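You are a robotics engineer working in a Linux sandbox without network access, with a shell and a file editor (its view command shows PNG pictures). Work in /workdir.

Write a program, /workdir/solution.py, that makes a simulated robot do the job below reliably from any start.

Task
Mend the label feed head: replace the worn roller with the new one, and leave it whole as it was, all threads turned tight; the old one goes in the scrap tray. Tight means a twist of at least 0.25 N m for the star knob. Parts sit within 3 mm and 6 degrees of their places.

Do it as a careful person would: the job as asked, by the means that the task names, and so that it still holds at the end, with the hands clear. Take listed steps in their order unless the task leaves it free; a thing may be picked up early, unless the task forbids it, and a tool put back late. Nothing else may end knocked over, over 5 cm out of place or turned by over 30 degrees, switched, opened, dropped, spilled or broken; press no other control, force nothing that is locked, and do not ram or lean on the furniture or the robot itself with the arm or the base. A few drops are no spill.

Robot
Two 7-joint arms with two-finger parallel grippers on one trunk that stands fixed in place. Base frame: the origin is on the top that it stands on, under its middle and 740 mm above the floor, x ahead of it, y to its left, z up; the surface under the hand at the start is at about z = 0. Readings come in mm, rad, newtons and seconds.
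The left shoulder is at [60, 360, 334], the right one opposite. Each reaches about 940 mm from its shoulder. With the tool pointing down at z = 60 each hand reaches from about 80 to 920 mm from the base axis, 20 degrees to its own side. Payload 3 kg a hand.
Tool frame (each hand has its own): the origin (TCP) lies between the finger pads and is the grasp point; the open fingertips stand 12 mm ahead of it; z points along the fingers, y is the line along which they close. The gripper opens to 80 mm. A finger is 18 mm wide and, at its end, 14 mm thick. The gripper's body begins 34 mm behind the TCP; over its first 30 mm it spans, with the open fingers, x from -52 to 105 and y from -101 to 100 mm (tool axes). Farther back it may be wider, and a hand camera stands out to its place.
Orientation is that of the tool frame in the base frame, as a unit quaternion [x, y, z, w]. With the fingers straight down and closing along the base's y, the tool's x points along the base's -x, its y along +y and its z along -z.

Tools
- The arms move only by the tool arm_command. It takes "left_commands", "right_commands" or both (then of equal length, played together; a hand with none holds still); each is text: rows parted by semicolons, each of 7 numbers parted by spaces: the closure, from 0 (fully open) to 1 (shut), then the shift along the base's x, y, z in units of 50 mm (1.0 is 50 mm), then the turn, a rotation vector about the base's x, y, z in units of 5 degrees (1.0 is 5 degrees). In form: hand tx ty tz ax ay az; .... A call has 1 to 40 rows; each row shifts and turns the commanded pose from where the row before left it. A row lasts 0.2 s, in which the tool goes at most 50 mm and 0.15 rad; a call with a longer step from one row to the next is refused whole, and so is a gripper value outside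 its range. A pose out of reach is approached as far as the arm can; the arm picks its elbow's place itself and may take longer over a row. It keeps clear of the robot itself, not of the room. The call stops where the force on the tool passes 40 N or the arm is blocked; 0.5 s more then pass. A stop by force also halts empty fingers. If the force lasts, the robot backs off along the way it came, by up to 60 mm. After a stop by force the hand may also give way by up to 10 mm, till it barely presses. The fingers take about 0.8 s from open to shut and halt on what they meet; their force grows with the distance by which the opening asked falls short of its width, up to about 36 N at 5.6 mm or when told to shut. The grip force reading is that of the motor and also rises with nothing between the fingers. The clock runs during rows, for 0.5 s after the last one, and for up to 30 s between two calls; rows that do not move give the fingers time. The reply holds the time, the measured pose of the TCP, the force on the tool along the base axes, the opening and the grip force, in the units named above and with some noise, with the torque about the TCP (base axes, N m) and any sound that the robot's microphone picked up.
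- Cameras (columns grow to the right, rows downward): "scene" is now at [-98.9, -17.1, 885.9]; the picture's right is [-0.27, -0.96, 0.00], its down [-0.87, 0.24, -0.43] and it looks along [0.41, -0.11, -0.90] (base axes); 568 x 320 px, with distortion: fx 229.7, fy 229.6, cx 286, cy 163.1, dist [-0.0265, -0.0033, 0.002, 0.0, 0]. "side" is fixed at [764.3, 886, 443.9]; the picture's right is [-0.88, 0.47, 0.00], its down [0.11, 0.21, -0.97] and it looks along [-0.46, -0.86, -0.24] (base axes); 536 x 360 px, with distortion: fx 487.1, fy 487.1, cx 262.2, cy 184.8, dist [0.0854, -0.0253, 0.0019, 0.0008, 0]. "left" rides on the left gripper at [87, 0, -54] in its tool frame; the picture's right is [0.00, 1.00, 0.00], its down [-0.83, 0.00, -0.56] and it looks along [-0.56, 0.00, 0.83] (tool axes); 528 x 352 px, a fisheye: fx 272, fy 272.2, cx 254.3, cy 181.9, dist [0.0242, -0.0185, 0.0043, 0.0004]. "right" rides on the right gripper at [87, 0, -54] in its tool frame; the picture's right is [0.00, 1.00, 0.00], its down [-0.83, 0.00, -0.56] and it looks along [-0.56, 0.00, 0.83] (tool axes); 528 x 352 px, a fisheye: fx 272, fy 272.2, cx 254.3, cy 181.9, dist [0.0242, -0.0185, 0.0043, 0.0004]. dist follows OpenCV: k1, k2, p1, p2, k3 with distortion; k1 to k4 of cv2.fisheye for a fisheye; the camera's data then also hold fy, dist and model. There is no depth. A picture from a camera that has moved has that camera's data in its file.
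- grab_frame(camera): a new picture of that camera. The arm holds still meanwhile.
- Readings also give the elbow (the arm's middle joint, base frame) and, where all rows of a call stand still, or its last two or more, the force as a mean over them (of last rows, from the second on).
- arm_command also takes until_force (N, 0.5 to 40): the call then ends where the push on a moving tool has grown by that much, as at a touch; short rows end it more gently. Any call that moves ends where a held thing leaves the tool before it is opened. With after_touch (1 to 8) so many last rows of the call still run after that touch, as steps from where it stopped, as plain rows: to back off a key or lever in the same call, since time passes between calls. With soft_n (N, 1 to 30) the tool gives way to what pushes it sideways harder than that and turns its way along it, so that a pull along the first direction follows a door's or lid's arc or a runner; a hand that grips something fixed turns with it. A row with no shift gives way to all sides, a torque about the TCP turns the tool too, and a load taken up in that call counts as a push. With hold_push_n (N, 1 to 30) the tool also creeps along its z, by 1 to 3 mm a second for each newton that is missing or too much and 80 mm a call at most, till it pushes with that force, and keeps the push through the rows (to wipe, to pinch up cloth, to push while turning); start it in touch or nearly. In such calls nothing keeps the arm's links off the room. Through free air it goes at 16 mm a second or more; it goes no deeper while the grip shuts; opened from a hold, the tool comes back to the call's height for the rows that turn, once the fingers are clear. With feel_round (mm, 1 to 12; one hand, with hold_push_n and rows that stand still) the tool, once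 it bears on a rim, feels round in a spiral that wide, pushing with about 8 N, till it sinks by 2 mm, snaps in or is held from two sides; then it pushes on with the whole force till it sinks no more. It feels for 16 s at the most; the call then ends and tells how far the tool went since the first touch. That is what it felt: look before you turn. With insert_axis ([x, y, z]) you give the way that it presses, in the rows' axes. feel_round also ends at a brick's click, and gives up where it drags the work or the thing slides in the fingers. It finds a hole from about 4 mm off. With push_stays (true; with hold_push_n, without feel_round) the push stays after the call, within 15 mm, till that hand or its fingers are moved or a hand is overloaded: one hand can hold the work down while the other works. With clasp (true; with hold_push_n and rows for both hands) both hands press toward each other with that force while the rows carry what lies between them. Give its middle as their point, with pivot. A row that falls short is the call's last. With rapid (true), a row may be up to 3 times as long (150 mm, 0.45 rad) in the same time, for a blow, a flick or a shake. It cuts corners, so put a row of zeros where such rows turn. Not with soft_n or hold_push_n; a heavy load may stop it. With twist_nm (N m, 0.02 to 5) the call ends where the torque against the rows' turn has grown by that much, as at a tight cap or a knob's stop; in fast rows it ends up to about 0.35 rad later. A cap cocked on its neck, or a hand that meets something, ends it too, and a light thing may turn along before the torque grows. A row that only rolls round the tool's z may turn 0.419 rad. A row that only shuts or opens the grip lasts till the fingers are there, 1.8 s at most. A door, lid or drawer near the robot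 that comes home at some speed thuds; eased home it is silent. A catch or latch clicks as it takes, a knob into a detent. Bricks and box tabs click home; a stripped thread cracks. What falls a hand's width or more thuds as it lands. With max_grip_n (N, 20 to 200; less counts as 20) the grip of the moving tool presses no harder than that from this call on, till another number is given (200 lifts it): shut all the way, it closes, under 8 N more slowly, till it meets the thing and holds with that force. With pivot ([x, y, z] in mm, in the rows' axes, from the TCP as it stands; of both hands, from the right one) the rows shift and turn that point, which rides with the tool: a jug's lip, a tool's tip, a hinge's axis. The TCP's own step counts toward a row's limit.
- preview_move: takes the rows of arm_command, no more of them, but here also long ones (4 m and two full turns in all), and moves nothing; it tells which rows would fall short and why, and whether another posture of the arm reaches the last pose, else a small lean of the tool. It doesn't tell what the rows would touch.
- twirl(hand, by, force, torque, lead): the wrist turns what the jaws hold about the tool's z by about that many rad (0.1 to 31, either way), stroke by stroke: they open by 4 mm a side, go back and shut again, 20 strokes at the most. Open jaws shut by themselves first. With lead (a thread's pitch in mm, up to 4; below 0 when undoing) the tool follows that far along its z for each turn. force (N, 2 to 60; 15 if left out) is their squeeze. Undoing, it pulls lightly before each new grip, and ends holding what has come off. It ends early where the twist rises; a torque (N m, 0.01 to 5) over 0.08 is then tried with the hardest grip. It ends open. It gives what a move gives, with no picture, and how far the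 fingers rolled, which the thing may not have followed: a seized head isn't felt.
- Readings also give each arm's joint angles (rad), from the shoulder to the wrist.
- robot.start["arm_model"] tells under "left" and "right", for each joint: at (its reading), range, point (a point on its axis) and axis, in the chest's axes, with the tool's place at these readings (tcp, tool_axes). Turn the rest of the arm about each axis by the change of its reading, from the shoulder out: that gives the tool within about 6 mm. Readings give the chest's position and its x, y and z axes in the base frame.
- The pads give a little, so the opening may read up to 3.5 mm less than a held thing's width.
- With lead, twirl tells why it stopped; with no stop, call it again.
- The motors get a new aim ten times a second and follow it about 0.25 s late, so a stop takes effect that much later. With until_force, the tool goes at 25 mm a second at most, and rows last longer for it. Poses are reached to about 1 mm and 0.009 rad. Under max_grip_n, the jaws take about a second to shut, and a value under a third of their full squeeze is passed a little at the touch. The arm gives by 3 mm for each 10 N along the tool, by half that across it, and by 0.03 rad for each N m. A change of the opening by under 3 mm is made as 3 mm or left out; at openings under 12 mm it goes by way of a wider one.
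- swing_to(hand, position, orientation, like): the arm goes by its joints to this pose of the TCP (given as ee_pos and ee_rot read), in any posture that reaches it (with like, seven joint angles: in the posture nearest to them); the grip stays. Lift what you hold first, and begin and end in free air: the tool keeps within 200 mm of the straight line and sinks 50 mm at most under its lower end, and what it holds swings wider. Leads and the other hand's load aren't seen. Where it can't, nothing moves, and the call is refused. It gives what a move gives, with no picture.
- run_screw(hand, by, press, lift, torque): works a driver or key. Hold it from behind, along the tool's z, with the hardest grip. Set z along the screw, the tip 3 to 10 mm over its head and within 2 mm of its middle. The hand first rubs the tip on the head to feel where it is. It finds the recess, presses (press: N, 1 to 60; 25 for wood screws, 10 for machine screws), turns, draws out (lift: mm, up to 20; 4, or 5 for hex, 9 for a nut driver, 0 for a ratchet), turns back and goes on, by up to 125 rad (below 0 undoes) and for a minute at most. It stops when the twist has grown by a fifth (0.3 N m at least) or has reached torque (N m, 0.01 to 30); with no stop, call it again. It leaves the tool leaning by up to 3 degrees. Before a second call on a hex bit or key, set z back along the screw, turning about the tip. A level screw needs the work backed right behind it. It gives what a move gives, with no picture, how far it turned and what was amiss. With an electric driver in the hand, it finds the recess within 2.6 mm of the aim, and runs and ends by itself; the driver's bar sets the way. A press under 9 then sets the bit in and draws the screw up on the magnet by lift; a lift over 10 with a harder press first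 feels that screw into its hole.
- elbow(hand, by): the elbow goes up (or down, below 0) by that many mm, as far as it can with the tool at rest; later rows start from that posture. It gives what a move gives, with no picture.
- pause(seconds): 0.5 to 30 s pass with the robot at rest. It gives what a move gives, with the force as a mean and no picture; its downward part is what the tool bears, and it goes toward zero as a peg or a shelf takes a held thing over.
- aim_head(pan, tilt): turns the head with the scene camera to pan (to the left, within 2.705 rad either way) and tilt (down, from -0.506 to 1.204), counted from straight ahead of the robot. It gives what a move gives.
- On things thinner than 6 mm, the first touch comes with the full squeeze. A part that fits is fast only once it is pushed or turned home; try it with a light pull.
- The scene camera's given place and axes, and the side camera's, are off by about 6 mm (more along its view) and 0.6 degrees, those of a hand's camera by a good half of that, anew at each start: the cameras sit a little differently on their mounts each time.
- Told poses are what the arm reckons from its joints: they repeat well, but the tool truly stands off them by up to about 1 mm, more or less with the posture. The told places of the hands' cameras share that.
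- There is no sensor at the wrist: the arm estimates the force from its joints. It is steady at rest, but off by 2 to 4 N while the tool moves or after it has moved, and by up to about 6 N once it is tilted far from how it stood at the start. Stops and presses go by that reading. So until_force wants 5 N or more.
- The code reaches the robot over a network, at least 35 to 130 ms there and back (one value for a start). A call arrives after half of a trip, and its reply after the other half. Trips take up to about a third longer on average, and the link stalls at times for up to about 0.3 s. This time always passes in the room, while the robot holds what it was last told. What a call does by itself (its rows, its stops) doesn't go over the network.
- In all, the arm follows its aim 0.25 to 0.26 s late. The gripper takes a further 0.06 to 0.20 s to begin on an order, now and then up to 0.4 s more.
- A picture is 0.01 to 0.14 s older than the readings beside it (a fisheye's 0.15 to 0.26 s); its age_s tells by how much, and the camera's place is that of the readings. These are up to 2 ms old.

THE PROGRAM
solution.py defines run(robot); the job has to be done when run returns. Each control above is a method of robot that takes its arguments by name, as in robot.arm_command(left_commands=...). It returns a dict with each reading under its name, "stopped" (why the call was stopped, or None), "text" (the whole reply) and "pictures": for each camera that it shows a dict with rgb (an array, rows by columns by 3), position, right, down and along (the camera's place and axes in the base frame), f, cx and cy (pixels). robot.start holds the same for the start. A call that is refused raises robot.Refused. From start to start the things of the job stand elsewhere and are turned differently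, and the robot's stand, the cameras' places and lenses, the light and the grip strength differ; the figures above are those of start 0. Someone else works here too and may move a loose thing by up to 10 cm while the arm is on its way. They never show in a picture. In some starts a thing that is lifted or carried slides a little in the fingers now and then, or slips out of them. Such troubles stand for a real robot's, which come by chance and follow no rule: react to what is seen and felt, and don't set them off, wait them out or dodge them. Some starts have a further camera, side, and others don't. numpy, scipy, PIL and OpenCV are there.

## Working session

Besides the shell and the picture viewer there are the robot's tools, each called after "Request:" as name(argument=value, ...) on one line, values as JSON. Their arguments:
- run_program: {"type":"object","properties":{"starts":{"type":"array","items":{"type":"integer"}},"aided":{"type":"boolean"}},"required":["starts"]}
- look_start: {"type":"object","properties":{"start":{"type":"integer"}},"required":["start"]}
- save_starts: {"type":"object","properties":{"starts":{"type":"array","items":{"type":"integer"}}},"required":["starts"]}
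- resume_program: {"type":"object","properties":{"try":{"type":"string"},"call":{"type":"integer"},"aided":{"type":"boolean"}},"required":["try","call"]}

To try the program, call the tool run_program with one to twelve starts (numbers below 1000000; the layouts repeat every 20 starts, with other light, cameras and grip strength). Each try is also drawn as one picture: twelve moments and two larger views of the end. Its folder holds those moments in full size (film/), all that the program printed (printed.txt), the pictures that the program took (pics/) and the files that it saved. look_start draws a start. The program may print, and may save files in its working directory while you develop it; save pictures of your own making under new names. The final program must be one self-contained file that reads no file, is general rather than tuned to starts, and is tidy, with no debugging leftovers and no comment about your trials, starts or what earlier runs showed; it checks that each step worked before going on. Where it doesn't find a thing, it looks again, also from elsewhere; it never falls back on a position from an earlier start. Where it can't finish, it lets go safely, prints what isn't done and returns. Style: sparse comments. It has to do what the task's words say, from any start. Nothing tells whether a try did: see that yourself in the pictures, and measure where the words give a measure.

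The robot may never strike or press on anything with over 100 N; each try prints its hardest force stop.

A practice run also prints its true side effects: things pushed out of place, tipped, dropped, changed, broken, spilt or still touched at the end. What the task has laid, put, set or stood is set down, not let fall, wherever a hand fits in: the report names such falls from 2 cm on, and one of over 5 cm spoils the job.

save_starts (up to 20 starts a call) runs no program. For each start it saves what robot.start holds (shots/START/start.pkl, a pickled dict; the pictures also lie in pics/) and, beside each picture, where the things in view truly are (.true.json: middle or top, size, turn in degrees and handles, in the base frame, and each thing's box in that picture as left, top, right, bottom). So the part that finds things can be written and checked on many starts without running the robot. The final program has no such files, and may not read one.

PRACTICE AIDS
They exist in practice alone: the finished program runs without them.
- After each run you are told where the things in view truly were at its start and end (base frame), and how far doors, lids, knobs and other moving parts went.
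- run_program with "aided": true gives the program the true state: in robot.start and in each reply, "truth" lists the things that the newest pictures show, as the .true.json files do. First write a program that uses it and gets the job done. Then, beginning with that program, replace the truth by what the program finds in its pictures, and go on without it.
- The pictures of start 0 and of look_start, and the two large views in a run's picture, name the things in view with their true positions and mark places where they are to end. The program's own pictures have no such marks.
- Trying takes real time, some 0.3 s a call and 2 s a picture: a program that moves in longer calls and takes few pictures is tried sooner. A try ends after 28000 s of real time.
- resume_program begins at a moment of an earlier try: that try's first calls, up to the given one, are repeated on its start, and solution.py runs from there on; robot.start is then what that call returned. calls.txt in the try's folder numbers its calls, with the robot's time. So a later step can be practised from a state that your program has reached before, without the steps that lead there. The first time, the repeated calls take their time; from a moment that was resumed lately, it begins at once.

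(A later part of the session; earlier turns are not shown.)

```bash
cd /workdir && cat src/d_finding.py src/e_arm.py
```

```text
def settle(view, part, pose, spread, reaches=(12, 7, 4, 2, 2)):
    """Fits a part near a pose; spread tells how far it may shift and turn, about its middle in the base's axes."""
    middle = frame(apply(pose, part.middle))
    before, after = inverse(view.pose) @ middle, inverse(middle) @ pose
    v, share = fit(lambda v: part.terms(view, before @ nudge(v) @ after), spread, reaches)
    return share, middle @ nudge(v) @ after


def best(fits):
    return max(fits, key=lambda found: found[0], default=(0.0, None))


def settle_upright(view, part, pose, height_known):
    spread = (15, 15, 0.1 if height_known else 3, 0.01, 0.01, 15 if part.period else 0.01)
    return best(settle(view, part, pose @ frame(yaw=yaw), spread) for yaw in ((0, 20, -20) if part.period == 60 else (0,)))


def patches(view, part, floor):
    """Poses at which the part, standing on the height floor, would explain a patch of its colour."""
    found = []
    for pixel, mask in view.blobs(part.colour)[:12]:
        at = view.on_level(pixel, floor + 0.6 * part.height)
        if at is None:
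            continue
        pose = frame((*at[:2], floor))
        if part.period == 180:
            pixels = np.argwhere(mask)[:, ::-1]
            spots = [view.on_level(p, floor + part.height) for p in pixels[::1 + len(pixels) // 150]]
            spots = np.array([spot[:2] for spot in spots if spot is not None] + [at[:2]] * 2)
            pose = frame((*at[:2], floor), heading(np.linalg.eigh(np.cov(spots.T))[1][:, 1]))
        size = mask.sum() / max(view.cover(part.shapes, pose).sum(), 1)
        if 0.3 < size < 1.7:
            found.append((abs(np.log(size)), pose))
    return [pose for _, pose in sorted(found, key=lambda item: item[0])]


def find_head(view):
    """The head's pose, but for half a turn: two orange patches with a blue bar between them."""
    spots = [view.on_level(pixel, 123) for pixel, _ in view.blobs('orange', 12)[:12]]
    spots = [spot for spot in spots if spot is not None]
    found = []
    for i, a in enumerate(spots):
        for b in spots[:i]:
            pose = frame((*(a + b)[:2] / 2, 0), heading(b - a))
            bar = apply(pose, np.stack(np.meshgrid(np.arange(-50, 51, 5), (-8, 0, 8), KNOB_SEAT), -1))
            blue = view.sample(view.tint('blue'), view.pixels(bar[:, :, 0])).mean()
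            found.append((blue - abs(np.linalg.norm(b - a) - 2 * POST) / 50, pose))
    merit, pose = best(found)
    return pose if merit > 0.2 else None


class Bench:
    """The bare stretches of the bench top and the leaflet that stands on it, as the scene camera shows them."""
    CELL = 5.0

    def __init__(self, view, head):
        self.cells = np.stack(np.meshgrid(np.arange(-100, 800, self.CELL), np.arange(-800, 800, self.CELL), 0.0,
                                          indexing='ij'), -1)[:, :, 0]
        pixels = view.pixels(self.cells)
        chroma = cv2.GaussianBlur(view.chroma, (0, 0), 1.0)
        around = np.linalg.norm(self.cells - head[:3, 3], axis=2) < 300
        off_colour = np.linalg.norm(chroma - np.median(view.sample(chroma, pixels)[around], 0), axis=2)
        steps = cv2.morphologyEx(view.brightness, cv2.MORPH_GRADIENT, np.ones((3, 3), np.uint8))
        usual = np.median(view.sample(steps, pixels)[around])
        taken = ((off_colour > 0.06) | (steps > 0.06 + 1.5 * usual)).astype(np.uint8)
        taken = cv2.morphologyEx(taken, cv2.MORPH_CLOSE, np.ones((5, 5), np.uint8))
        self.room = self.CELL * cv2.distanceTransform(1 - view.sample(taken, pixels, 1), cv2.DIST_L2, 5)

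        tall = self.cells[..., 0] > head[0, 3] + 100
        for z in np.arange(0, 200, 10):
            tall &= view.sample(taken, view.pixels(self.cells + z * UP)) > 0
        tall = cv2.morphologyEx(tall.astype(np.uint8), cv2.MORPH_OPEN, np.ones((3, 21), np.uint8))
        tall = cv2.dilate(tall, np.ones((1, 9), np.uint8))
        height = tall * np.minimum(30 + 2.6 * self.CELL * np.cumsum(tall, 0), 270)
        self.leaning = np.vstack([self.cells[::2, ::3][height[::2, ::3] > z] + z * UP for z in range(0, 270, 22)])

    def room_at(self, points):
        index = (points[..., :2] - self.cells[0, 0, :2]) / self.CELL
        return View.sample(self.room, index[..., ::-1])
class Mishap(Exception):
    """A step went wrong and may be tried again."""


class Unfinished(Exception):
    """The job can't go on."""


def tool_pose(at, yaw, tilt=(0, 0)):
    return frame(at, rot=turn((*tilt, 0)) @ turn((0, 0, yaw))) @ DOWN


def raised(T, by):
    return frame((0, 0, by)) @ T


def at_level(T, z):
    return raised(T, z - T[2, 3])


def apart(A, B):
    return np.linalg.norm(A[:2, 3] - B[:2, 3])


class Link:
    """The robot with its latest readings."""

    def __init__(self, robot):
        self.robot, self.reading = robot, robot.start

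    def call(self, control, **arguments):
        self.reading = getattr(self.robot, control)(**arguments)
        return self.reading

    def picture(self, camera):
        return self.robot.grab_frame(camera=camera)['pictures'][camera]


class Arm:
    NEAR, FAR, TWIST = 275, 770, 150

    def __init__(self, link, hand):
        self.link, self.hand = link, hand
        self.side = 1 if hand == 'left' else -1
        self.shoulder = np.array(link.robot.start['arm_model'][hand]['point'][0][:2], float)
        self.mount, self.calibrated = MOUNT, False
        self.opening, self.parked = 80.0, False
        self.held, self.hold = None, None

    def read(self, name):
        return np.array(self.link.reading[f'{self.hand}_{name}'], float)

    @property
    def pose(self):
        return frame(self.read('ee_pos'), rot=Rotation.from_quat(self.read('ee_rot')).as_matrix())

    def radius(self, T):
        return np.linalg.norm(T[:2, 3] - self.shoulder)

    def easy_yaw(self, T):
        """The yaw at which the wrist is in the middle of its range."""
        return heading(T[:2, 3] - self.shoulder) - 45 * self.side

    def angles(self, T):
        R = (T @ DOWN)[:3, :3]
        x, y, z, w = Rotation.from_matrix(R).as_quat()
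        yaw = self.easy_yaw(T) + wrap(np.degrees(2 * np.arctan2(z, w)) - self.easy_yaw(T))
        return np.array([yaw, *Rotation.from_matrix(R @ turn((0, 0, -yaw))).as_rotvec(degrees=True)[:2]])

    def twist(self, T):
        return self.angles(T)[0] - self.easy_yaw(T)

    def likely(self, T):
        return self.NEAR <= self.radius(T) <= self.FAR and abs(self.twist(T)) <= self.TWIST

    def path(self, poses, step, degrees):
        """Poses in small steps from the present one through the given ones."""
        path = [self.pose]
        for goal in poses:
            a, b = (np.append(T[:3, 3], self.angles(T)) for T in (path[-1], goal))
            n = 1 + int(max(np.linalg.norm((b - a)[:3]) / step, np.linalg.norm((b - a)[3:]) / degrees))
            path += [tool_pose(p[:3], p[3], p[4:]) for p in np.linspace(a, b, n + 1)[1:]]
        return path

    def row(self, shift=(0, 0, 0), degrees=(0, 0, 0)):
        numbers = (1 - self.opening / 80, *np.divide(shift, 50), *np.divide(degrees, 5))
        return ' '.join(f'{number:.5f}' for number in numbers)

    def rows(self, poses, step=42, degrees=8):
        path = self.path(poses, step, degrees)
        return [self.row(b[:3, 3] - a[:3, 3], Rotation.from_matrix(b[:3, :3] @ a[:3, :3].T).as_rotvec(degrees=True))
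                for a, b in zip(path, path[1:])]

    def reaches(self, *poses):
        rows = self.rows(poses, 150, 40)
        if len(rows) > 40:
            return False
        return 'fall short' not in self.link.robot.preview_move(**{f'{self.hand}_commands': ';'.join(rows)})['text']

    def send(self, rows, **limits):
        """Plays rows; tells whether one of the limits ended them."""
        for first in range(0, len(rows), 40):
            reply = self.link.call('arm_command', **{f'{self.hand}_commands': ';'.join(rows[first:first + 40])}, **limits)
            if reply['stopped'] and self.held:
                self.link.call('pause', seconds=0.5)
            self.check_hold()
            if reply['stopped'] and limits:
                return True
            if reply['stopped'] or 'out of reach' in reply['text']:
                raise Mishap(f"the {self.hand} arm was held up: {reply['stopped'] or 'out of reach'}")
        return False

    def check_hold(self):
        part = self.held
        if part:
            part.pose = self.pose @ self.hold
            if self.read('gripper_width') < part.width - 8:
                self.held = None
                raise Mishap(f'the {part.name} slipped out of the fingers')

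    def go(self, *poses, step=42, **limits):
        return self.send(self.rows(poses, step) + [self.row()] * 2, **limits)

    def align(self, goal, within=0.35):
        for _ in range(3):
            error = inverse(goal) @ self.pose
            turned = np.degrees(Rotation.from_matrix(error[:3, :3]).magnitude())
            if np.linalg.norm(error[:2, 3]) < within and abs(error[2, 3]) < 1 and turned < within:
                return
            self.go(goal, step=20)

    def lift(self, by, force):
        """Moves straight up, or down below 0; tells whether it met that force."""
        n = 1 + int(abs(by) / 4)
        return self.send([self.row((0, 0, by / n))] * n + [self.row()], until_force=force)

    def spin(self, degrees, rise=0.0, **limits):
        n = 1 + int(abs(degrees) / 22)
        return self.send([self.row((0, 0, rise / n), (0, 0, degrees / n))] * n + [self.row()], **limits)

    def open(self, opening):
        self.held, self.opening = None, min(opening, 80.0)
        self.send([self.row()] * 2)

    def shut(self, part):
        self.opening = 0.0
        self.send([self.row()] * 3)
        if abs(self.read('gripper_width') - part.width) > 4.5:
            self.open(part.width + 20)
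            raise Mishap(f'the fingers missed the {part.name}')
        self.held, self.hold = part, inverse(self.pose) @ part.pose

    def view(self):
        picture = self.link.picture(self.hand)
        tool = frame(self.read('ee_pos'), rot=(camera_pose(picture) @ inverse(MOUNT))[:3, :3])
        view = View(picture, tool @ self.mount)
        view.tool = tool
        view.hidden = view.cover(fingers(self.read('gripper_width') + (5 if self.held else 0)), tool)
        if not self.held:
            view.hidden = cv2.dilate(view.hidden, np.ones((3, 3) if self.calibrated else (15, 15), np.uint8))
        return view

    def measure_hold(self):
        """Finds how the held part lies between the fingers."""
        view, part = self.view(), self.held
        before = inverse(self.mount) @ DOWN
        after = DOWN @ self.hold
        spread = (4, 1, 4, 0.7, 6, 1.5 if part.period else 0.01)

        def attempt(x, z, pitch):
            start = nudge((x, 0, z, 0, pitch, 0)) @ after
            v, share = fit(lambda v: part.terms(view, before @ nudge(v) @ start), spread, (10, 6, 3, 2, 2))
            return share, DOWN @ nudge(v) @ start

        share, hold = attempt(0, 0, 0)
        if share < 0.75:
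            others = [attempt(x, z, pitch) for x in (-6, 0, 6) for z in (-7, -3, 2) for pitch in (-14, 0, 14)]
            share, hold = best([(share + 0.05, hold), *others])
        if share > 0.45:
            self.hold = hold
            part.pose = self.pose @ hold
        return share > 0.45

    def boxes(self, opening=None):
        boxes = hand_boxes(opening or max(self.opening, self.read('gripper_width')))
        if self.held:
            points = apply(self.hold, self.held.points)
            boxes.append((points.min(0), points.max(0)))
        return np.array(boxes, float)

    def column(self):
        """The arm's base and shoulder."""
        at = frame((*self.shoulder, 0), heading(self.pose[:2, 3] - self.shoulder))
        return [Prism(ring(85, n=32), 0, 60, at=at), Prism(ring(65, n=32), 60, 270, at=at),
                Prism(rectangle(-60, 60, -125, 125, 12), 270, 400, at=at)]
```

```bash
cd /workdir && cat src/f_room.py src/g_handling.py
```

```text
TRUNK = [Prism(ring(58, n=24), 0, 115), Prism(rectangle(-120, 25, -25, 25, 12), 115, 500)]


def gap(points, tool, boxes):
    """The least distance from points to boxes that ride with the tool; below 0 where a point is inside."""
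    Q = apply(inverse(tool), points)
    Q = Q[(np.abs(Q[:, :2]) < 170).all(1)]
    outside = np.abs(Q[:, None] - boxes.mean(1)) - (boxes[:, 1] - boxes[:, 0]) / 2
    return (np.linalg.norm(np.maximum(outside, 0), axis=2) + np.minimum(outside.max(2), 0)).min(initial=60)


class Workplace:
    """What stands where, and how the arms get about among it."""

    def __init__(self, robot):
        self.link = Link(robot)
        self.arms = [Arm(self.link, hand) for hand in ('left', 'right')]
        self.knobs = [knob('first star knob'), knob('second star knob')]
        self.bridge, self.collar, self.tray = bridge(), collar(), tray()
        self.worn, self.new = roller('worn roller', 'dark', 'light'), roller('new roller', 'red', 'grey')
        self.parts = [*self.knobs, self.bridge, self.collar, self.tray, self.worn, self.new]
        self.head, self.bench, self.scene_error = None, None, np.zeros(3)

    def other(self, arm):
        return self.arms[arm is self.arms[0]]

    def obstacles(self, arm, but=None):
        shapes = TRUNK + self.other(arm).column()
        if self.head is not None:
            shapes += [shape.placed(self.head) for shape in HEAD_BODY]
        points = [shape.levels().reshape(-1, 3) for shape in shapes]
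        points += [apply(p.pose, p.points) for p in self.parts if p.pose is not None and p not in (but, arm.held)]
        return np.vstack(points + ([self.bench.leaning] if self.bench else []))

    def routes(self, arm, goal):
        """Ways to the goal, the low and straight ones first."""
        start = arm.pose
        line = goal[:3, 3] - start[:3, 3]
        angles = (arm.angles(start) + arm.angles(goal)) / 2
        low = max(start[2, 3], goal[2, 3])
        for z in [low] + [z for z in (130, 165, 200, 260, 340, 400) if z > low]:
            for aside in (0, 60, -60, 140, -140):
                at = start[:3, 3] + line / 2 + aside * unit(np.cross(UP, line))
                middle = at_level(tool_pose(at, angles[0], angles[1:]), z)
                yield [at_level(start, z), middle, at_level(goal, z), goal]
                if z > goal[2, 3] + 20:
                    yield [at_level(start, z), middle, goal]
                if z > start[2, 3] + 20:
                    yield [raised(start, 10), middle, at_level(goal, z), goal]

    def route(self, arm, goal, *onward):
        """A clear way that the arm can go to the goal, and on from there."""
        points, boxes = self.obstacles(arm), arm.boxes()
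        margin = min(15, gap(points, arm.pose, boxes) - 2, gap(points, goal, boxes) - 2)
        inner = min(Arm.NEAR, arm.radius(arm.pose) - 5, arm.radius(goal) - 5)
        asked = 0
        for way in self.routes(arm, goal):
            wanted = [15 if min(apart(T, arm.pose), apart(T, goal)) > 25 else margin for T in arm.path(way, 20, 15)]
            if all(arm.radius(T) > inner and gap(points, T, boxes) >= min(least, margin + 8)
                   for T, least in zip(arm.path(way, 20, 15), wanted)):
                if arm.reaches(*way, *onward):
                    return way
                asked += 1
                if asked == 5:
                    break
        return None

    def travel(self, arm, choices):
        """Goes to the first pose of the first choice whose poses can all be reached, and returns that choice."""
        for choice in choices:
            way = self.route(arm, *choice)
            if way:
                arm.parked = False
                arm.go(*way)
                return choice
        raise Mishap(f'the {arm.hand} arm finds no clear way')

    def ranked(self, arm, tools, opening, but=None, count=5, least=-10):
        """The most comfortable of some tool poses."""
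        points, boxes = self.obstacles(arm, but), np.array(hand_boxes(opening), float)
        rated = [(min(gap(points, T, boxes), 25) - 0.04 * abs(arm.twist(T)), T) for T in tools if arm.likely(T)]
        return [T for merit, T in sorted(rated, key=lambda item: -item[0])[:count] if merit > least]

    def park(self, arm):
        if not arm.parked:
            places = [arm.shoulder + (x, arm.side * y) for x, y in ((270, 280), (350, 200), (200, 350))]
            self.travel(arm, [[tool_pose((*place, 400), 0)] for place in places])
            arm.parked = True

    def overview(self, pan=0.0):
        for arm in self.arms:
            self.park(arm)
        self.link.call('aim_head', pan=pan, tilt=1.1)
        picture = self.link.picture('scene')
        return View(picture, frame(self.scene_error) @ camera_pose(picture))

    def free_spots(self, part, arms):
        """Poses on the bare bench for a part, within reach of the arms; roomy ones near the head come first."""
        cells = self.bench.cells[::4, ::4].reshape(-1, 3)
        for arm in arms:
            cells = cells[np.abs(np.linalg.norm(cells[:, :2] - arm.shoulder, axis=1) - 500) < 190]
        others = np.vstack([apply(p.pose, p.points) for p in self.parts if p.pose is not None and p is not part])
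        others = cKDTree(np.vstack([others, self.bench.leaning])[:, :2])
        long = part.period == 180
        axis = np.outer(np.linspace(-85, 85, 7) if long else [0], (1, 0, 0))
        spots = []
        for yaw in heading(self.head[:3, 0]) + np.array((0, -30, 30) if long else (0,)):
            line = cells[:, None] + apply(frame(yaw=yaw), axis)
            room = np.minimum(self.bench.room_at(line), others.query(line[..., :2])[0] - 10).min(1)
            cost = np.linalg.norm(cells - self.head[:3, 3], axis=1) - 4 * np.minimum(room, 75)
            spots += [(cost[i], frame(cells[i], yaw)) for i in np.flatnonzero(room > 45)]
        return [pose for _, pose in sorted(spots, key=lambda item: item[0])]
def turns(part):
    """The turns about its axis that leave a part the same to the fingers."""
    return [frame(yaw=yaw) for yaw in range(0, 360, part.period or 10)]


def hover(part, tool, top=None):
    """The tool above a grip, with the fingertips clear of the part."""
    return raised(tool, (top or apply(part.pose, part.points)[:, 2].max()) + 28 - tool[2, 3])


class Handler(Workplace):
    """Finds loose parts, picks them up and sets them down."""

    def calibrate(self, arm, views, pose, shapes):
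        """Fits a pose on the bench, and the hand camera's mount, to views from several sides."""
        def placed(v):
            return pose @ frame((v[0], v[1], 0), v[2]), nudge(v[3:]) @ MOUNT

        def terms(v):
            T, mount = placed(v)
            return [(view, shape, inverse(view.tool @ mount) @ T) for view in views for shape in shapes if shape.colour]

        v, share = fit(terms, (10, 10, 4, 3, 3, 3, 0.4, 0.4, 0.4), (16, 10, 6, 3, 2, 2))
        return share, *placed(v)

    def calibrate_on(self, arm, part):
        views = []
        for twist in (-70, 70):
            tools = [hover(part, tool_pose(part.pose[:3, 3], arm.easy_yaw(part.pose) + twist + by)) for by in (0, -30, 30)]
            self.travel(arm, [[raised(T, 25)] for T in tools])
            views.append(arm.view())
        share, pose, mount = self.calibrate(arm, views, part.pose, part.shapes)
        if share > 0.55:
            part.pose, arm.mount, arm.calibrated = pose, mount, True

    def unclaimed(self, part, pose):
        others = [p.pose for p in self.parts if p is not part and p.pose is not None and p.colour == part.colour]
        return all(apart(pose, other) > 20 for other in others) and np.linalg.norm(pose[:2, 3] - (300, 0)) < 700

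    def sight(self, arm, part):
        """Looks for a part with the hand camera; its pose, or None."""
        view = arm.view()
        if arm.held:
            view.hidden |= cv2.dilate(view.cover(arm.held.shapes, view.tool @ arm.hold), np.ones((7, 7), np.uint8))
        guesses = [part.pose] + patches(view, part, 0)[:4]
        for guess in guesses:
            flips = (0, 180) if part is self.bridge else (0,)
            share, pose = best(settle_upright(view, part, guess @ frame(yaw=flip), arm.calibrated) for flip in flips)
            if share > (0.45 if part is self.tray else 0.6) and self.unclaimed(part, pose):
                return pose
        return None

    def search(self, arm, part):
        """Looks for a part that isn't where it was: from higher up, from the other side, then with the scene camera."""
        for twist in (-80, 80):
            here = arm.pose
            looks = [tool_pose((*here[:2, 3], z), arm.easy_yaw(here) + twist) for z in (200, 260, 140)]
            self.travel(arm, [[look] for look in looks])
            pose = self.sight(arm, part)
            if pose is not None:
                part.pose = pose
                return
        self.spot(part)

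    def spot(self, part):
        for pan in (0.0, 0.4, -0.4):
            poses = [pose for pose in patches(self.overview(pan), part, 0) if self.unclaimed(part, pose)]
            if poses:
                part.pose = poses[0]
                return
        raise Mishap(f'the {part.name} is not in sight')

    def grips(self, arm, part, spare):
        tools = [part.pose @ T @ frame(part.grip * UP) @ DOWN for T in turns(part)]
        return self.ranked(arm, tools, part.width + spare, part)

    def grasp(self, arm, part, tool):
        if arm.go(tool, step=5, until_force=10) and arm.pose[2, 3] > tool[2, 3] + 2.5:
            arm.go(raised(arm.pose, 30))
            raise Mishap(f'the fingers met something on their way to the {part.name}')
        arm.align(tool, 0.6)
        arm.shut(part)

    def pick(self, arm, part):
        arm.open(part.width + 26)
        for _ in range(5):
            if not arm.calibrated:
                self.calibrate_on(arm, part)
            _, tool = self.travel(arm, [[hover(part, T), T] for T in self.grips(arm, part, 26)])
            before, pose = part.pose, self.sight(arm, part)
            if pose is None:
                self.search(arm, part)
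                continue
            part.pose = pose
            tools = [pose @ T @ frame(part.grip * UP) @ DOWN for T in turns(part)] if part.period else \
                [frame(pose[:3, 3] - before[:3, 3]) @ tool]
            tool, old = min(tools, key=lambda T: np.abs(T - tool).sum()), tool
            if apart(tool, old) < 6 and abs(arm.twist(tool) - arm.twist(old)) < 8:
                arm.go(raised(hover(part, tool), -10))
                self.grasp(arm, part, tool)
                arm.go(raised(arm.pose, 25), step=12)
                return
        raise Mishap(f'the {part.name} could not be picked up')

    def set_down(self, arm, part, goal):
        """Lowers the held part to the goal, which it is above, and lets go."""
        arm.measure_hold()
        tool = goal @ inverse(arm.hold)
        arm.go(raised(tool, 7), step=15)
        arm.lift(-14, 6)
        if part.pose[2, 3] > goal[2, 3] + 4.5:
            arm.go(raised(arm.pose, 25))
            raise Mishap(f'something lies in the way of the {part.name}')
        arm.open(part.width + 20)
        part.pose = goal
        arm.go(hover(part, arm.pose), step=20)

    def lay_aside(self, arm, part, arms):
        arm.measure_hold()
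        choices, tried = [], []
        for spot in self.free_spots(part, arms)[:400]:
            if len(choices) < 5 and all(apart(spot, other) > 30 for other in tried):
                tried.append(spot)
                tools = [spot @ T @ inverse(arm.hold) for T in turns(part)]
                choices += [[raised(T, 30), T] for T in self.ranked(arm, tools, part.width + 26, count=1, least=15)]
        _, tool = self.travel(arm, choices)
        self.set_down(arm, part, tool @ arm.hold)
        pose = self.sight(arm, part)
        if pose is None:
            self.search(arm, part)
        else:
            part.pose = pose
```

```bash
cd /workdir && cat src/h_job.py build.py debug_tail.py
```

```text
STROKE = 240
ATTEMPTS = 6


class Repair(Handler):
    arm = None

    def survey(self):
        for pan in (0.0, 0.5, -0.5):
            scene = self.overview(pan)
            rough = find_head(scene)
            if rough is not None:
                break
        else:
            raise Mishap('the feed head is not in sight')
        self.head, self.bench = rough, Bench(scene, rough)
        self.arm = min(self.arms, key=lambda arm: abs(arm.radius(rough) - 530))
        self.measure_head()
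        correction = self.head[:3, 3] - rough[:3, 3]
        self.scene_error = self.scene_error + correction
        scene.pose = frame(correction) @ scene.pose
        self.bench = Bench(scene, self.head)
        for part in (self.new, self.tray):
            poses = [pose for pose in patches(scene, part, 0) if self.unclaimed(part, pose)]
            part.pose = poses[0] if poses else None
        for part in (self.new, self.tray):
            if part.pose is None:
                self.spot(part)

    def look_at_head(self, x, yaw):
        self.travel(self.arm, [[tool_pose(apply(self.head, (x, 0, z)), yaw)] for z in (195, 175, 230)])
        return self.arm.view()

    def look_across_head(self):
        easy = self.arm.easy_yaw(self.head)
        return self.look_at_head(0, easy + wrap(heading(self.head[:3, 1]) - easy, 180))

    def measure_head(self):
        arm = self.arm
        views = [self.look_across_head()]
        head = find_head(views[0])
        if head is None:
            raise Mishap('the hand camera does not show the feed head')
        self.head = head
        views += [self.look_at_head(x, arm.easy_yaw(head) + twist * arm.side) for x, twist in ((-55, -125), (55, -5), (0, 115))]
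        stars = [settle_upright(views[0], self.knobs[0], head @ frame((x, 0, KNOB_SEAT)), False)[1] for x in (-POST, POST)]
        stars = [self.knobs[0].shapes[0].placed(frame((x, 0, KNOB_SEAT), heading((inverse(head) @ star)[:3, 0])))
                 for x, star in zip((-POST, POST), stars)]
        fits = []
        for flip in (frame(), frame(yaw=180)):
            shapes = [shape.placed(flip @ frame(BRIDGE_SEAT * UP)) for shape in self.bridge.shapes]
            share, pose, mount = self.calibrate(arm, views, head, HEAD_SCREWS + stars + shapes)
            fits.append((share, pose @ flip, mount))
        share, self.head, arm.mount = best(fits)
        if share < 0.5:
            raise Mishap('the feed head could not be measured')
        arm.calibrated = True
        for part, x, z, top in ((self.knobs[0], -POST, KNOB_SEAT, STUD_TOP), (self.knobs[1], POST, KNOB_SEAT, STUD_TOP),
                                (self.bridge, 0, BRIDGE_SEAT, STUD_TOP), (self.collar, SHAFT, ROLLER_TOP, SHAFT_TOP),
                                (self.worn, SHAFT, PLATE_TOP, SHAFT_TOP), (self.new, SHAFT, PLATE_TOP, SHAFT_TOP)):
            part.seat, part.pin_top = self.head @ frame((x, 0, z)), top
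            if part is not self.new:
                part.pose, part.seated = part.seat, True

    def grip_knob(self, knob, twist):
        """Takes a knob that sits on its stud, with the wrist at about that twist."""
        arm = self.arm
        arm.open(knob.width + 18)
        tool = tool_pose(knob.pose[:3, 3] + knob.grip * UP, arm.easy_yaw(knob.seat) + twist)
        self.travel(arm, [[hover(knob, tool), tool]])
        share, pose = settle_upright(arm.view(), knob, knob.pose, False)
        if share < 0.55 or apart(pose, knob.seat) > 4:
            knob.seated = False
            raise Mishap(f'the {knob.name} is not on its stud')
        knob.pose = frame((*knob.seat[:2, 3], max(pose[2, 3], KNOB_SEAT)), heading(pose[:3, 0]))
        tool = self.knob_grip(knob, twist)
        arm.go(raised(hover(knob, tool), -10))
        self.grasp(arm, knob, tool)

    def knob_grip(self, knob, twist):
        yaw = self.arm.easy_yaw(knob.seat) + twist
        return tool_pose(knob.pose[:3, 3] + knob.grip * UP, yaw + wrap(heading(knob.pose[:3, 0]) - yaw, 60))

    def regrip(self, knob, twist):
        arm = self.arm
        knob.pose = frame((*knob.seat[:2, 3], knob.pose[2, 3]), heading(knob.pose[:3, 0]))
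        tool = self.knob_grip(knob, twist)
        arm.open(knob.width + 18)
        arm.spin(arm.twist(tool) - arm.twist(arm.pose))
        arm.align(tool, 0.7)
        arm.shut(knob)

    def unscrew(self, knob):
        arm = self.arm
        self.grip_knob(knob, -STROKE / 2)
        for _ in range(20):
            height = knob.pose[2, 3] + PITCH * STROKE / 360
            arm.spin(STROKE, PITCH * STROKE / 360)
            if height > KNOB_SEAT + 7:
                before = arm.pose
                arm.go(raised(before, 3), step=1.5)
                if arm.pose[2, 3] > before[2, 3] + 2:
                    return
                arm.send([arm.row((0, 0, -3))])
            knob.pose = at_level(knob.pose, min(height, KNOB_SEAT + 8.5))
            self.regrip(knob, -STROKE / 2)
        raise Unfinished(f'the {knob.name} does not come off')

    def pull_off(self, part):
        arm = self.arm
        if part in self.knobs:
            self.unscrew(part)
        else:
            arm.open(part.width + 14)
            _, tool = self.travel(arm, [[hover(part, T, part.pin_top), T] for T in self.grips(arm, part, 14)])
            arm.align(hover(part, tool, part.pin_top), 0.6)
            self.grasp(arm, part, tool)
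        part.seated = False
        if arm.lift(part.pin_top + 14 - part.pose[2, 3], 18):
            raise Mishap(f'the {part.name} sticks')

    def take(self, arm, part):
        """Gets a part into this hand, by way of the other one if need be."""
        other = self.other(arm)
        if arm.held is part:
            return
        beyond = not Arm.NEAR < arm.radius(part.pose) < Arm.FAR and Arm.NEAR < other.radius(part.pose) < Arm.FAR
        if other.held is part or (other is self.arm if part.seated else beyond):
            self.take(other, part)
            self.lay_aside(other, part, self.arms)
        self.park(other)
        if part.seated:
            self.pull_off(part)
        else:
            self.pick(arm, part)

    def take_off(self, part):
        self.take(self.arm, part)
        self.lay_aside(self.arm, part, [self.arm])

    def tray_spots(self, arm):
        spots = [self.tray.pose @ frame((x, y, 4)) for x in (0, -20, 20, -40, 40) for y in (0, -24, 24)]
        spots = [spot for spot in spots if Arm.NEAR < arm.radius(spot) < Arm.FAR]
        return sorted(spots, key=lambda spot: apart(spot, self.tray.pose) + 0.9 * max(abs(arm.radius(spot) - 520), 210))

    def scrap(self):
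        arm = self.arm if self.tray_spots(self.arm) else self.other(self.arm)
        self.take(arm, self.worn)
        arm.measure_hold()
        for _ in range(4):
            tools = [spot @ T @ inverse(arm.hold) for spot in self.tray_spots(arm)[:3] for T in turns(self.worn)]
            _, tool = self.travel(arm, [[raised(T, 75), T] for T in self.ranked(arm, tools, 60, self.tray)])
            before, pose = self.tray.pose, self.sight(arm, self.tray)
            if pose is None:
                self.search(arm, self.tray)
                continue
            self.tray.pose = pose
            if (np.abs(apply(inverse(pose), (tool @ arm.hold)[:3, 3])[:2]) < (45, 29)).all():
                self.set_down(arm, self.worn, tool @ arm.hold)
                return
        raise Mishap('the worn roller could not be brought over the tray')

    def put_on(self, part):
        """Slides the held part onto its pin, down to its seat or, a knob, to the start of the thread."""
        arm = self.arm
        arm.measure_hold()
        tools = [part.seat @ T @ inverse(arm.hold) for T in (turns(part) if part is not self.bridge else [frame()])]
        over = part.pin_top - part.seat[2, 3]
        _, tool = self.travel(arm, [[raised(T, over + 14), T] for T in self.ranked(arm, tools, part.width + 14)])
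        goal = tool @ arm.hold
        home = STUD_TOP - 2.5 if part in self.knobs else part.seat[2, 3] + 1.8
        for offset in np.vstack([np.zeros((2, 2)), ring(1.2, n=6), ring(2.3, n=8)]):
            arm.measure_hold()
            tool = frame((*offset, 0)) @ goal @ inverse(arm.hold)
            arm.go(raised(tool, over + 4), step=10)
            arm.align(raised(tool, over + 4))
            arm.lift(part.seat[2, 3] - 2.5 - part.pose[2, 3], 8)
            if home < part.pose[2, 3] < min(part.pin_top, SHAFT_TOP) - 4:
                arm.lift(part.seat[2, 3] - 2.5 - part.pose[2, 3], 14)
            if part.pose[2, 3] < home:
                return
            arm.lift(part.pin_top + 5 - part.pose[2, 3], 18)
        raise Mishap(f'the {part.name} does not go on')

    def put_back(self, part):
        self.take(self.arm, part)
        self.put_on(part)
        self.arm.open(part.width + 14)
        part.pose, part.seated = part.seat, True
        self.arm.go(hover(part, self.arm.pose, part.pin_top), step=15)

    def screw_on(self, knob):
        arm = self.arm
        if knob.seated:
            self.grip_knob(knob, STROKE / 2)
        else:
            self.take(arm, knob)
            self.put_on(knob)
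            knob.seated = True
            self.regrip(knob, STROKE / 2)
        for _ in range(20):
            stopped = arm.spin(-STROKE, -PITCH * STROKE / 360, twist_nm=0.35)
            arm.measure_hold()
            if stopped and knob.pose[2, 3] < KNOB_SEAT + 1.2:
                break
            self.regrip(knob, STROKE / 2)
        else:
            raise Mishap(f'the {knob.name} does not run down')
        self.regrip(knob, 0)
        arm.held = None
        text = self.link.call('twirl', hand=arm.hand, by=3, force=30, lead=PITCH, torque=0.6)['text']
        arm.open(knob.width + 18)
        knob.pose = at_level(knob.pose, KNOB_SEAT)
        arm.go(hover(knob, arm.pose), step=15)
        if 'rose to the torque' not in text:
            raise Mishap(f'the {knob.name} is not tight yet')

    def inspect(self):
        view = self.look_across_head()
        for part in (self.bridge, *self.knobs):
            share, pose = settle_upright(view, part, part.seat, False)
            if share < 0.45 or np.linalg.norm(pose[:3, 3] - part.seat[:3, 3]) > 3:
                raise Unfinished(f'the {part.name} does not look seated')

    def steps(self):
        return [('find the feed head', self.survey),
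                *((f'take off the {p.name}', lambda p=p: self.take_off(p)) for p in (*self.knobs, self.bridge, self.collar)),
                ('put the worn roller in the scrap tray', self.scrap),
                *((f'put on the {p.name}', lambda p=p: self.put_back(p)) for p in (self.new, self.collar, self.bridge)),
                *((f'tighten the {p.name}', lambda p=p: self.screw_on(p)) for p in self.knobs),
                ('check the head', self.inspect)]

    def persist(self, step):
        for _ in range(ATTEMPTS):
            try:
                return step()
            except Mishap as mishap:
                print(f'Trying again: {mishap}.')
        raise Unfinished('it went wrong too often')

    def withdraw(self):
        for arm in self.arms:
            try:
                if arm.held and not arm.held.seated:
                    self.lay_aside(arm, arm.held, [arm])
                elif arm.held:
                    arm.open(arm.held.width + 18)
                self.park(arm)
            except (Mishap, self.link.robot.Refused) as trouble:
                print(f'The {arm.hand} arm could not withdraw: {trouble}.')


def run(robot):
    repair = Repair(robot)
    steps = repair.steps()
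    try:
        while steps:
            repair.persist(steps[0][1])
            steps.pop(0)
    except (Unfinished, robot.Refused) as reason:
        print(f"Stopped, as {reason}. Not done: {'; '.join(name for name, _ in steps)}.")
    repair.withdraw()
    if not steps:
        print('The feed head is mended.')
import sys,glob
src='\n\n'.join(open(f).read().rstrip('\n')+'\n' for f in sorted(glob.glob('/workdir/src/[a-z]_*.py')))
if 'final' not in sys.argv: src+=open('/workdir/debug_tail.py').read()
for f in sys.argv[1:]:
    if f.endswith('.py'): src+='\n'+open(f).read()
compile(src,'solution.py','exec'); open('/workdir/solution.py','w').write(src); print(len(src.split('\n')),'lines')


# ---- debug hooks (dev build only)
import pickle as _pk, time as _tm, traceback as _tb
np.set_printoptions(precision=1, suppress=True, linewidth=200)
_LOG = open('log.txt', 'w'); _N = [0]; _CALLS = [0]; _STATE = {}
def _log(*a):
    print(*a, file=_LOG, flush=True)
def _fmt(T):
    return 'None' if T is None else f'{T[:3,3]} y{heading(T[:3,0]):.1f} l{lean(T):.1f}'
def _t():
    return _STATE['job'].link.reading.get('time_s')
_call = Link.call
def call(self, control, **kw):
    r = _call(self, control, **kw)
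    ex = [l for l in r['text'].split('\n') if not l.startswith(('left_', 'right_', 'chest', 'head pan', 'time_s')) and 'joints allow' not in l and l.strip()]
    h = kw.get('hand') or ('right' if 'right_commands' in kw else 'left')
    n = len(kw.get(h + '_commands', '').split(';'))
    _log(f"      t={r['time_s']} {control[:5]} {h[0]} n={n} {({k: v for k, v in kw.items() if 'commands' not in k and k != 'hand'}) or ''} p={r[h+'_ee_pos']} w={r[h+'_gripper_width']} F={r[h+'_wrist_force']} Mz={r[h+'_moment'][2]}", [e[:150] for e in ex] or '')
    return r
Link.call = call
_pic = Link.picture
def picture(self, camera):
    r = self.robot.grab_frame(camera=camera); p = r['pictures'][camera]; _N[0] += 1
    arm = {a.hand: a for a in _STATE['job'].arms}.get(camera)
    _STATE['truth'] = r.get('truth') or []
    _pk.dump(dict(pic=p, hand=camera, truth=r.get('truth'), read={k: v for k, v in self.reading.items() if k != 'pictures'},
                  mount=arm and arm.mount, held=arm and arm.held and arm.held.name, hold=arm and arm.hold,
                  poses={q.name: q.pose for q in _STATE['job'].parts}, head=_STATE['job'].head), open(f'v{_N[0]:03d}.pkl', 'wb'))
    return p
Link.picture = picture
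def _true(part):
    key = {'first': 'star knob', 'second': 'star knob'}.get(part.name.split()[0], part.name)
    ts = [t for t in _STATE.get('truth', []) if key in t['name'] and 'centre' in t]
    if part.pose is None or not ts: return ''
    c = apply(part.pose, part.middle); t = min(ts, key=lambda t: np.linalg.norm(c - t['centre']))
    return f"| true {t['centre']} y{t['yaw']} l{t['tilt']} err {c - t['centre']}"
def _wrap(cls, name, after=None):
    f = getattr(cls, name)
    def g(self, *a, **k):
        tag = ' '.join(str(getattr(x, 'name', getattr(x, 'hand', ''))) for x in a)
        if not after: _log(f'  > {name} {tag} t={_t()}')
        r = f(self, *a, **k)
        if after: _log(f'    {name} {tag} v{_N[0]:03d}', after(self, r, *a))
        return r
    setattr(cls, name, g)
for _n in ('survey', 'take_off', 'scrap', 'put_back', 'screw_on', 'inspect', 'pick', 'set_down', 'lay_aside', 'pull_off', 'put_on', 'search', 'spot', 'withdraw'):
    _wrap(Repair, _n)
_wrap(Arm, 'measure_hold', lambda s, r: f"{r} hold {_fmt(DOWN @ s.hold @ frame(s.held.grip * UP))} at {_fmt(s.held.pose)} {_true(s.held)}")
def _sight(s, r, arm, part):
    old = part.pose; part.pose = r if r is not None else old; t = _true(part); part.pose = old
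    return f'{_fmt(r)} (was {_fmt(old)}) {t}'
_wrap(Repair, 'sight', _sight)
_wrap(Repair, 'calibrate', lambda s, r, *a: f'q={r[0]:.2f} {_fmt(r[1])} mount {(r[2] @ inverse(MOUNT))[:3,3]}')
_wrap(Repair, 'travel', lambda s, r, arm, *a: f'-> {r[0][:3,3]} yaw {arm.angles(r[0])} twist {arm.twist(r[0]):.0f}')
_reaches = Arm.reaches
def reaches(self, *poses):
    r = _reaches(self, *poses)
    if not r: _log('    preview fails', [p[:3, 3] for p in poses], self.link.robot.preview_move(**{f'{self.hand}_commands': ';'.join(self.rows(poses, 150, 40)[:40])})['text'][:200])
    return r
Arm.reaches = reaches
_fit = fit
def fit(*a, **k):
    v, q = _fit(*a, **k); _STATE.setdefault('q', []).append(round(float(q), 2)); return v, q
_l0 = _log
def _log(*a):
    q = _STATE.pop('q', None)
    _l0(*a, *(['q', q if len(q) < 8 else (q[0], max(q), len(q))] if q else []))
_init = Repair.__init__
def init(self, robot):
    _STATE['job'] = self; _init(self, robot)
Repair.__init__ = init
_run, _print = run, print
def run(robot):
    global print
    def print(*a, **k):
        _print(*a, **k)
        if 'file' not in k: _print('!!', *a, file=_LOG, flush=True)
    t0 = _tm.time()
    try: _run(robot)
    except Exception: print(_tb.format_exc()[-1500:])
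    print('robot time', _t(), 'real', round(_tm.time() - t0), 'pictures', _N[0])
```

```bash
cd /workdir && ls runs runs/011_start0 | head -120; cat tmp/dev.py; cat tmp/v4.py; cat tmp/v5.py; nproc; free -g
```

```text
runs:
002_start0
003_start0
004_start0
005_start0
006_start1
006_start15
006_start4
006_start7
007_start0
008_start0
009_start0
010_start0
011_start0

runs/011_start0:
calls.txt
film
film.png
log.txt
pics
printed.txt
solution.py
v001.pkl
v002.pkl
v003.pkl
v004.pkl
v005.pkl
v006.pkl
v007.pkl
v008.pkl
v009.pkl
v010.pkl
v011.pkl
v012.pkl
v013.pkl
v014.pkl
v015.pkl
v016.pkl
v017.pkl
v018.pkl
v019.pkl
v020.pkl
v021.pkl
v022.pkl
v023.pkl
v024.pkl
v025.pkl
v026.pkl
v027.pkl
v028.pkl
v029.pkl
v030.pkl
v031.pkl
v032.pkl
v033.pkl
v034.pkl
v035.pkl
v036.pkl
v037.pkl
v038.pkl
v039.pkl
v040.pkl
v041.pkl
v042.pkl
v043.pkl
v044.pkl
v045.pkl
v046.pkl
v047.pkl
v048.pkl
v049.pkl
v050.pkl
v051.pkl
v052.pkl
v053.pkl
v054.pkl
v055.pkl
v056.pkl
v057.pkl
v058.pkl
v059.pkl
v060.pkl
import sys,glob,pickle,json
src=''.join(open(f).read()+'\n\n' for f in sorted(glob.glob('/workdir/src/[a-z]_*.py')))
exec(compile(src,'all','exec'))
def load(f):
    d=pickle.load(open(f,'rb')); return d
def toolpose(d):
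    h=d['hand']; return frame(d['read'][h+'_ee_pos'],rot=Rotation.from_quat(d['read'][h+'_ee_rot']).as_matrix())
def draw(view,items,scale=3,gain=1.2,flip=True,box=None):
    im=cv2.resize(view.rgb[...,::-1],None,fx=scale,fy=scale,interpolation=cv2.INTER_CUBIC)
    im=np.clip(im*gain,0,255).astype(np.uint8)
    for c in cv2.findContours(cv2.resize(view.hidden,None,fx=scale,fy=scale,interpolation=0),cv2.RETR_LIST,cv2.CHAIN_APPROX_NONE)[0]:
        cv2.polylines(im,[c],True,(255,0,255),1)
    for shape,T in items:
        P,at,across,w=view.edges(shape,T,2)
        uv=view.project(apply(T,P))
        for u,a,ww,ac in zip(uv,at,w,across):
            good=ww>0.2 and abs((u-a)@ac)<1
            cv2.circle(im,tuple(np.round(((u+.5)*scale-.5)*16).astype(int)),20,(0,255,0) if good else (0,0,255),-1,cv2.LINE_AA,4)
    if flip: im=im[::-1,::-1]
    return np.ascontiguousarray(im)
def sheet(ims,cols,out='/workdir/tmp/a.png'):
    h=max(i.shape[0] for i in ims);w=max(i.shape[1] for i in ims)
    ims=[cv2.copyMakeBorder(i,0,h-i.shape[0],0,w-i.shape[1],0) for i in ims]
    while len(ims)%cols: ims.append(np.zeros_like(ims[0]))
    cv2.imwrite(out,np.vstack([np.hstack(ims[k:k+cols]) for k in range(0,len(ims),cols)]))
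exec(open('/workdir/tmp/dev.py').read())
np.set_printoptions(precision=2,suppress=True,linewidth=200)
def mkview(f,M=MOUNT,grow=3):
    d=load(f); tool=camera_pose(d['pic'])@inverse(MOUNT); h=d.get('hand','left')
    tool[:3,3]=d['read'][h+'_ee_pos']
    v=View(d['pic'],tool@M); v.hidden=cv2.dilate(v.cover(fingers(d['read'][h+'_gripper_width']),tool),np.ones((grow,grow),np.uint8))
    v.tool=tool; v.d=d
    return v
BR=bridge(); K=knob('k'); C=collar(); NEW=roller('new','red','grey'); OLD=roller('old','dark','light')
def sh(p): return [s for s in p.shapes if s.colour]
if __name__=='__main__':
    views=[mkview(f,grow=11) for f in ['runs/008_start0/h_bridge_on.pkl','runs/008_start0/h_b9.pkl','runs/008_start0/h_b1.pkl']+glob.glob('runs/009_start0/h_k1_0.pkl')+['runs/008_start0/h_bare1.pkl','runs/008_start0/h_bare2.pkl','runs/008_start0/h_c0.pkl']]
    H0=frame((255,-100,0),-90)
    def terms(v):
        H=H0@frame((v[0],v[1],0),v[2]); M=nudge(v[3:9])@MOUNT; out=[]
        for k,view in enumerate(views):
            T=inverse(view.tool@M)@H
            out+=[(view,s,T) for s in HEAD_SCREWS]
            if k<4: out+=[(view,s,T@frame((0,0,98))) for s in BR.shapes]
        return out
    v,q=fit(terms,[.3,.3,.1,3,3,3,.4,.4,.4]); print(v,q)
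    pickle.dump(nudge(v[3:9])@MOUNT,open('tmp/mount0.pkl','wb'))
    sheet([draw(view,[(s,T) for vv,s,T in terms(v) if vv is view],1.3) for view in views[:6]],3)
exec(open('/workdir/tmp/v4.py').read().split("if __name__")[0])
import time
M=pickle.load(open('tmp/mount0.pkl','rb'))
R8='runs/008_start0/h_%s.pkl'; R9='runs/009_start0/h_%s.pkl'
cases=[(K,R9%n) for n in ('k0','k1_0','k1_3','k2_7','j1')]+[(C,R8%n) for n in ('c2','c3','c5','c6_2')]+[(NEW,R8%n) for n in ('n2','n3','n4_0')]+[(OLD,R8%n) for n in ('w1','w2')]+[(BR,R8%n) for n in ('b1','b2','b4','b6_0')]
ims=[]; rng=np.random.default_rng(0)
for p,f in cases:
    view=mkview(f,M)
    G0=inverse(DOWN)
    def run(v0):
        G=lambda v: G0@nudge(v+v0)@frame((0,0,-p.grip))
        terms=lambda v:[(view,s,inverse(M)@G(v)) for s in sh(p)]
        v,q=fit(terms,[4,.5,4,.5,6,1 if p.period else .01],(14,9,5,3,2,2))
        return v+v0,q,terms(v),view.tool@G(v)
    t=time.time(); v,q,tt,W=run(np.zeros(6)); t=time.time()-t
    ok=0
    for k in range(12):
        v2=run(np.array([rng.uniform(-6,6),0,rng.uniform(-6,6),0,rng.uniform(-12,12),0]))[0]
        ok+=np.abs(v2-v).max()<1
    tr=[ (t['centre'],t['foot_top_z'],t['tilt']) for t in view.d['truth'] or [] if 'centre' in t and np.linalg.norm(np.array(t['centre'])-apply(W,p.middle))<6]
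    print(f[-12:],v,'q %.2f'%q,'world',W[:3,3],tr,'basin',ok,'t %.2f'%t)
    ims.append(draw(view,[(s,T) for _,s,T in tt],2,1.6)[:400,330:760] if p is not BR else draw(view,[(s,T) for _,s,T in tt],1.15,1.6)[:400,90:520])
sheet(ims,5)
2
               total        used        free      shared  buff/cache   available
Mem:               3           0           3           0           0           3
Swap:              0           0           0
```

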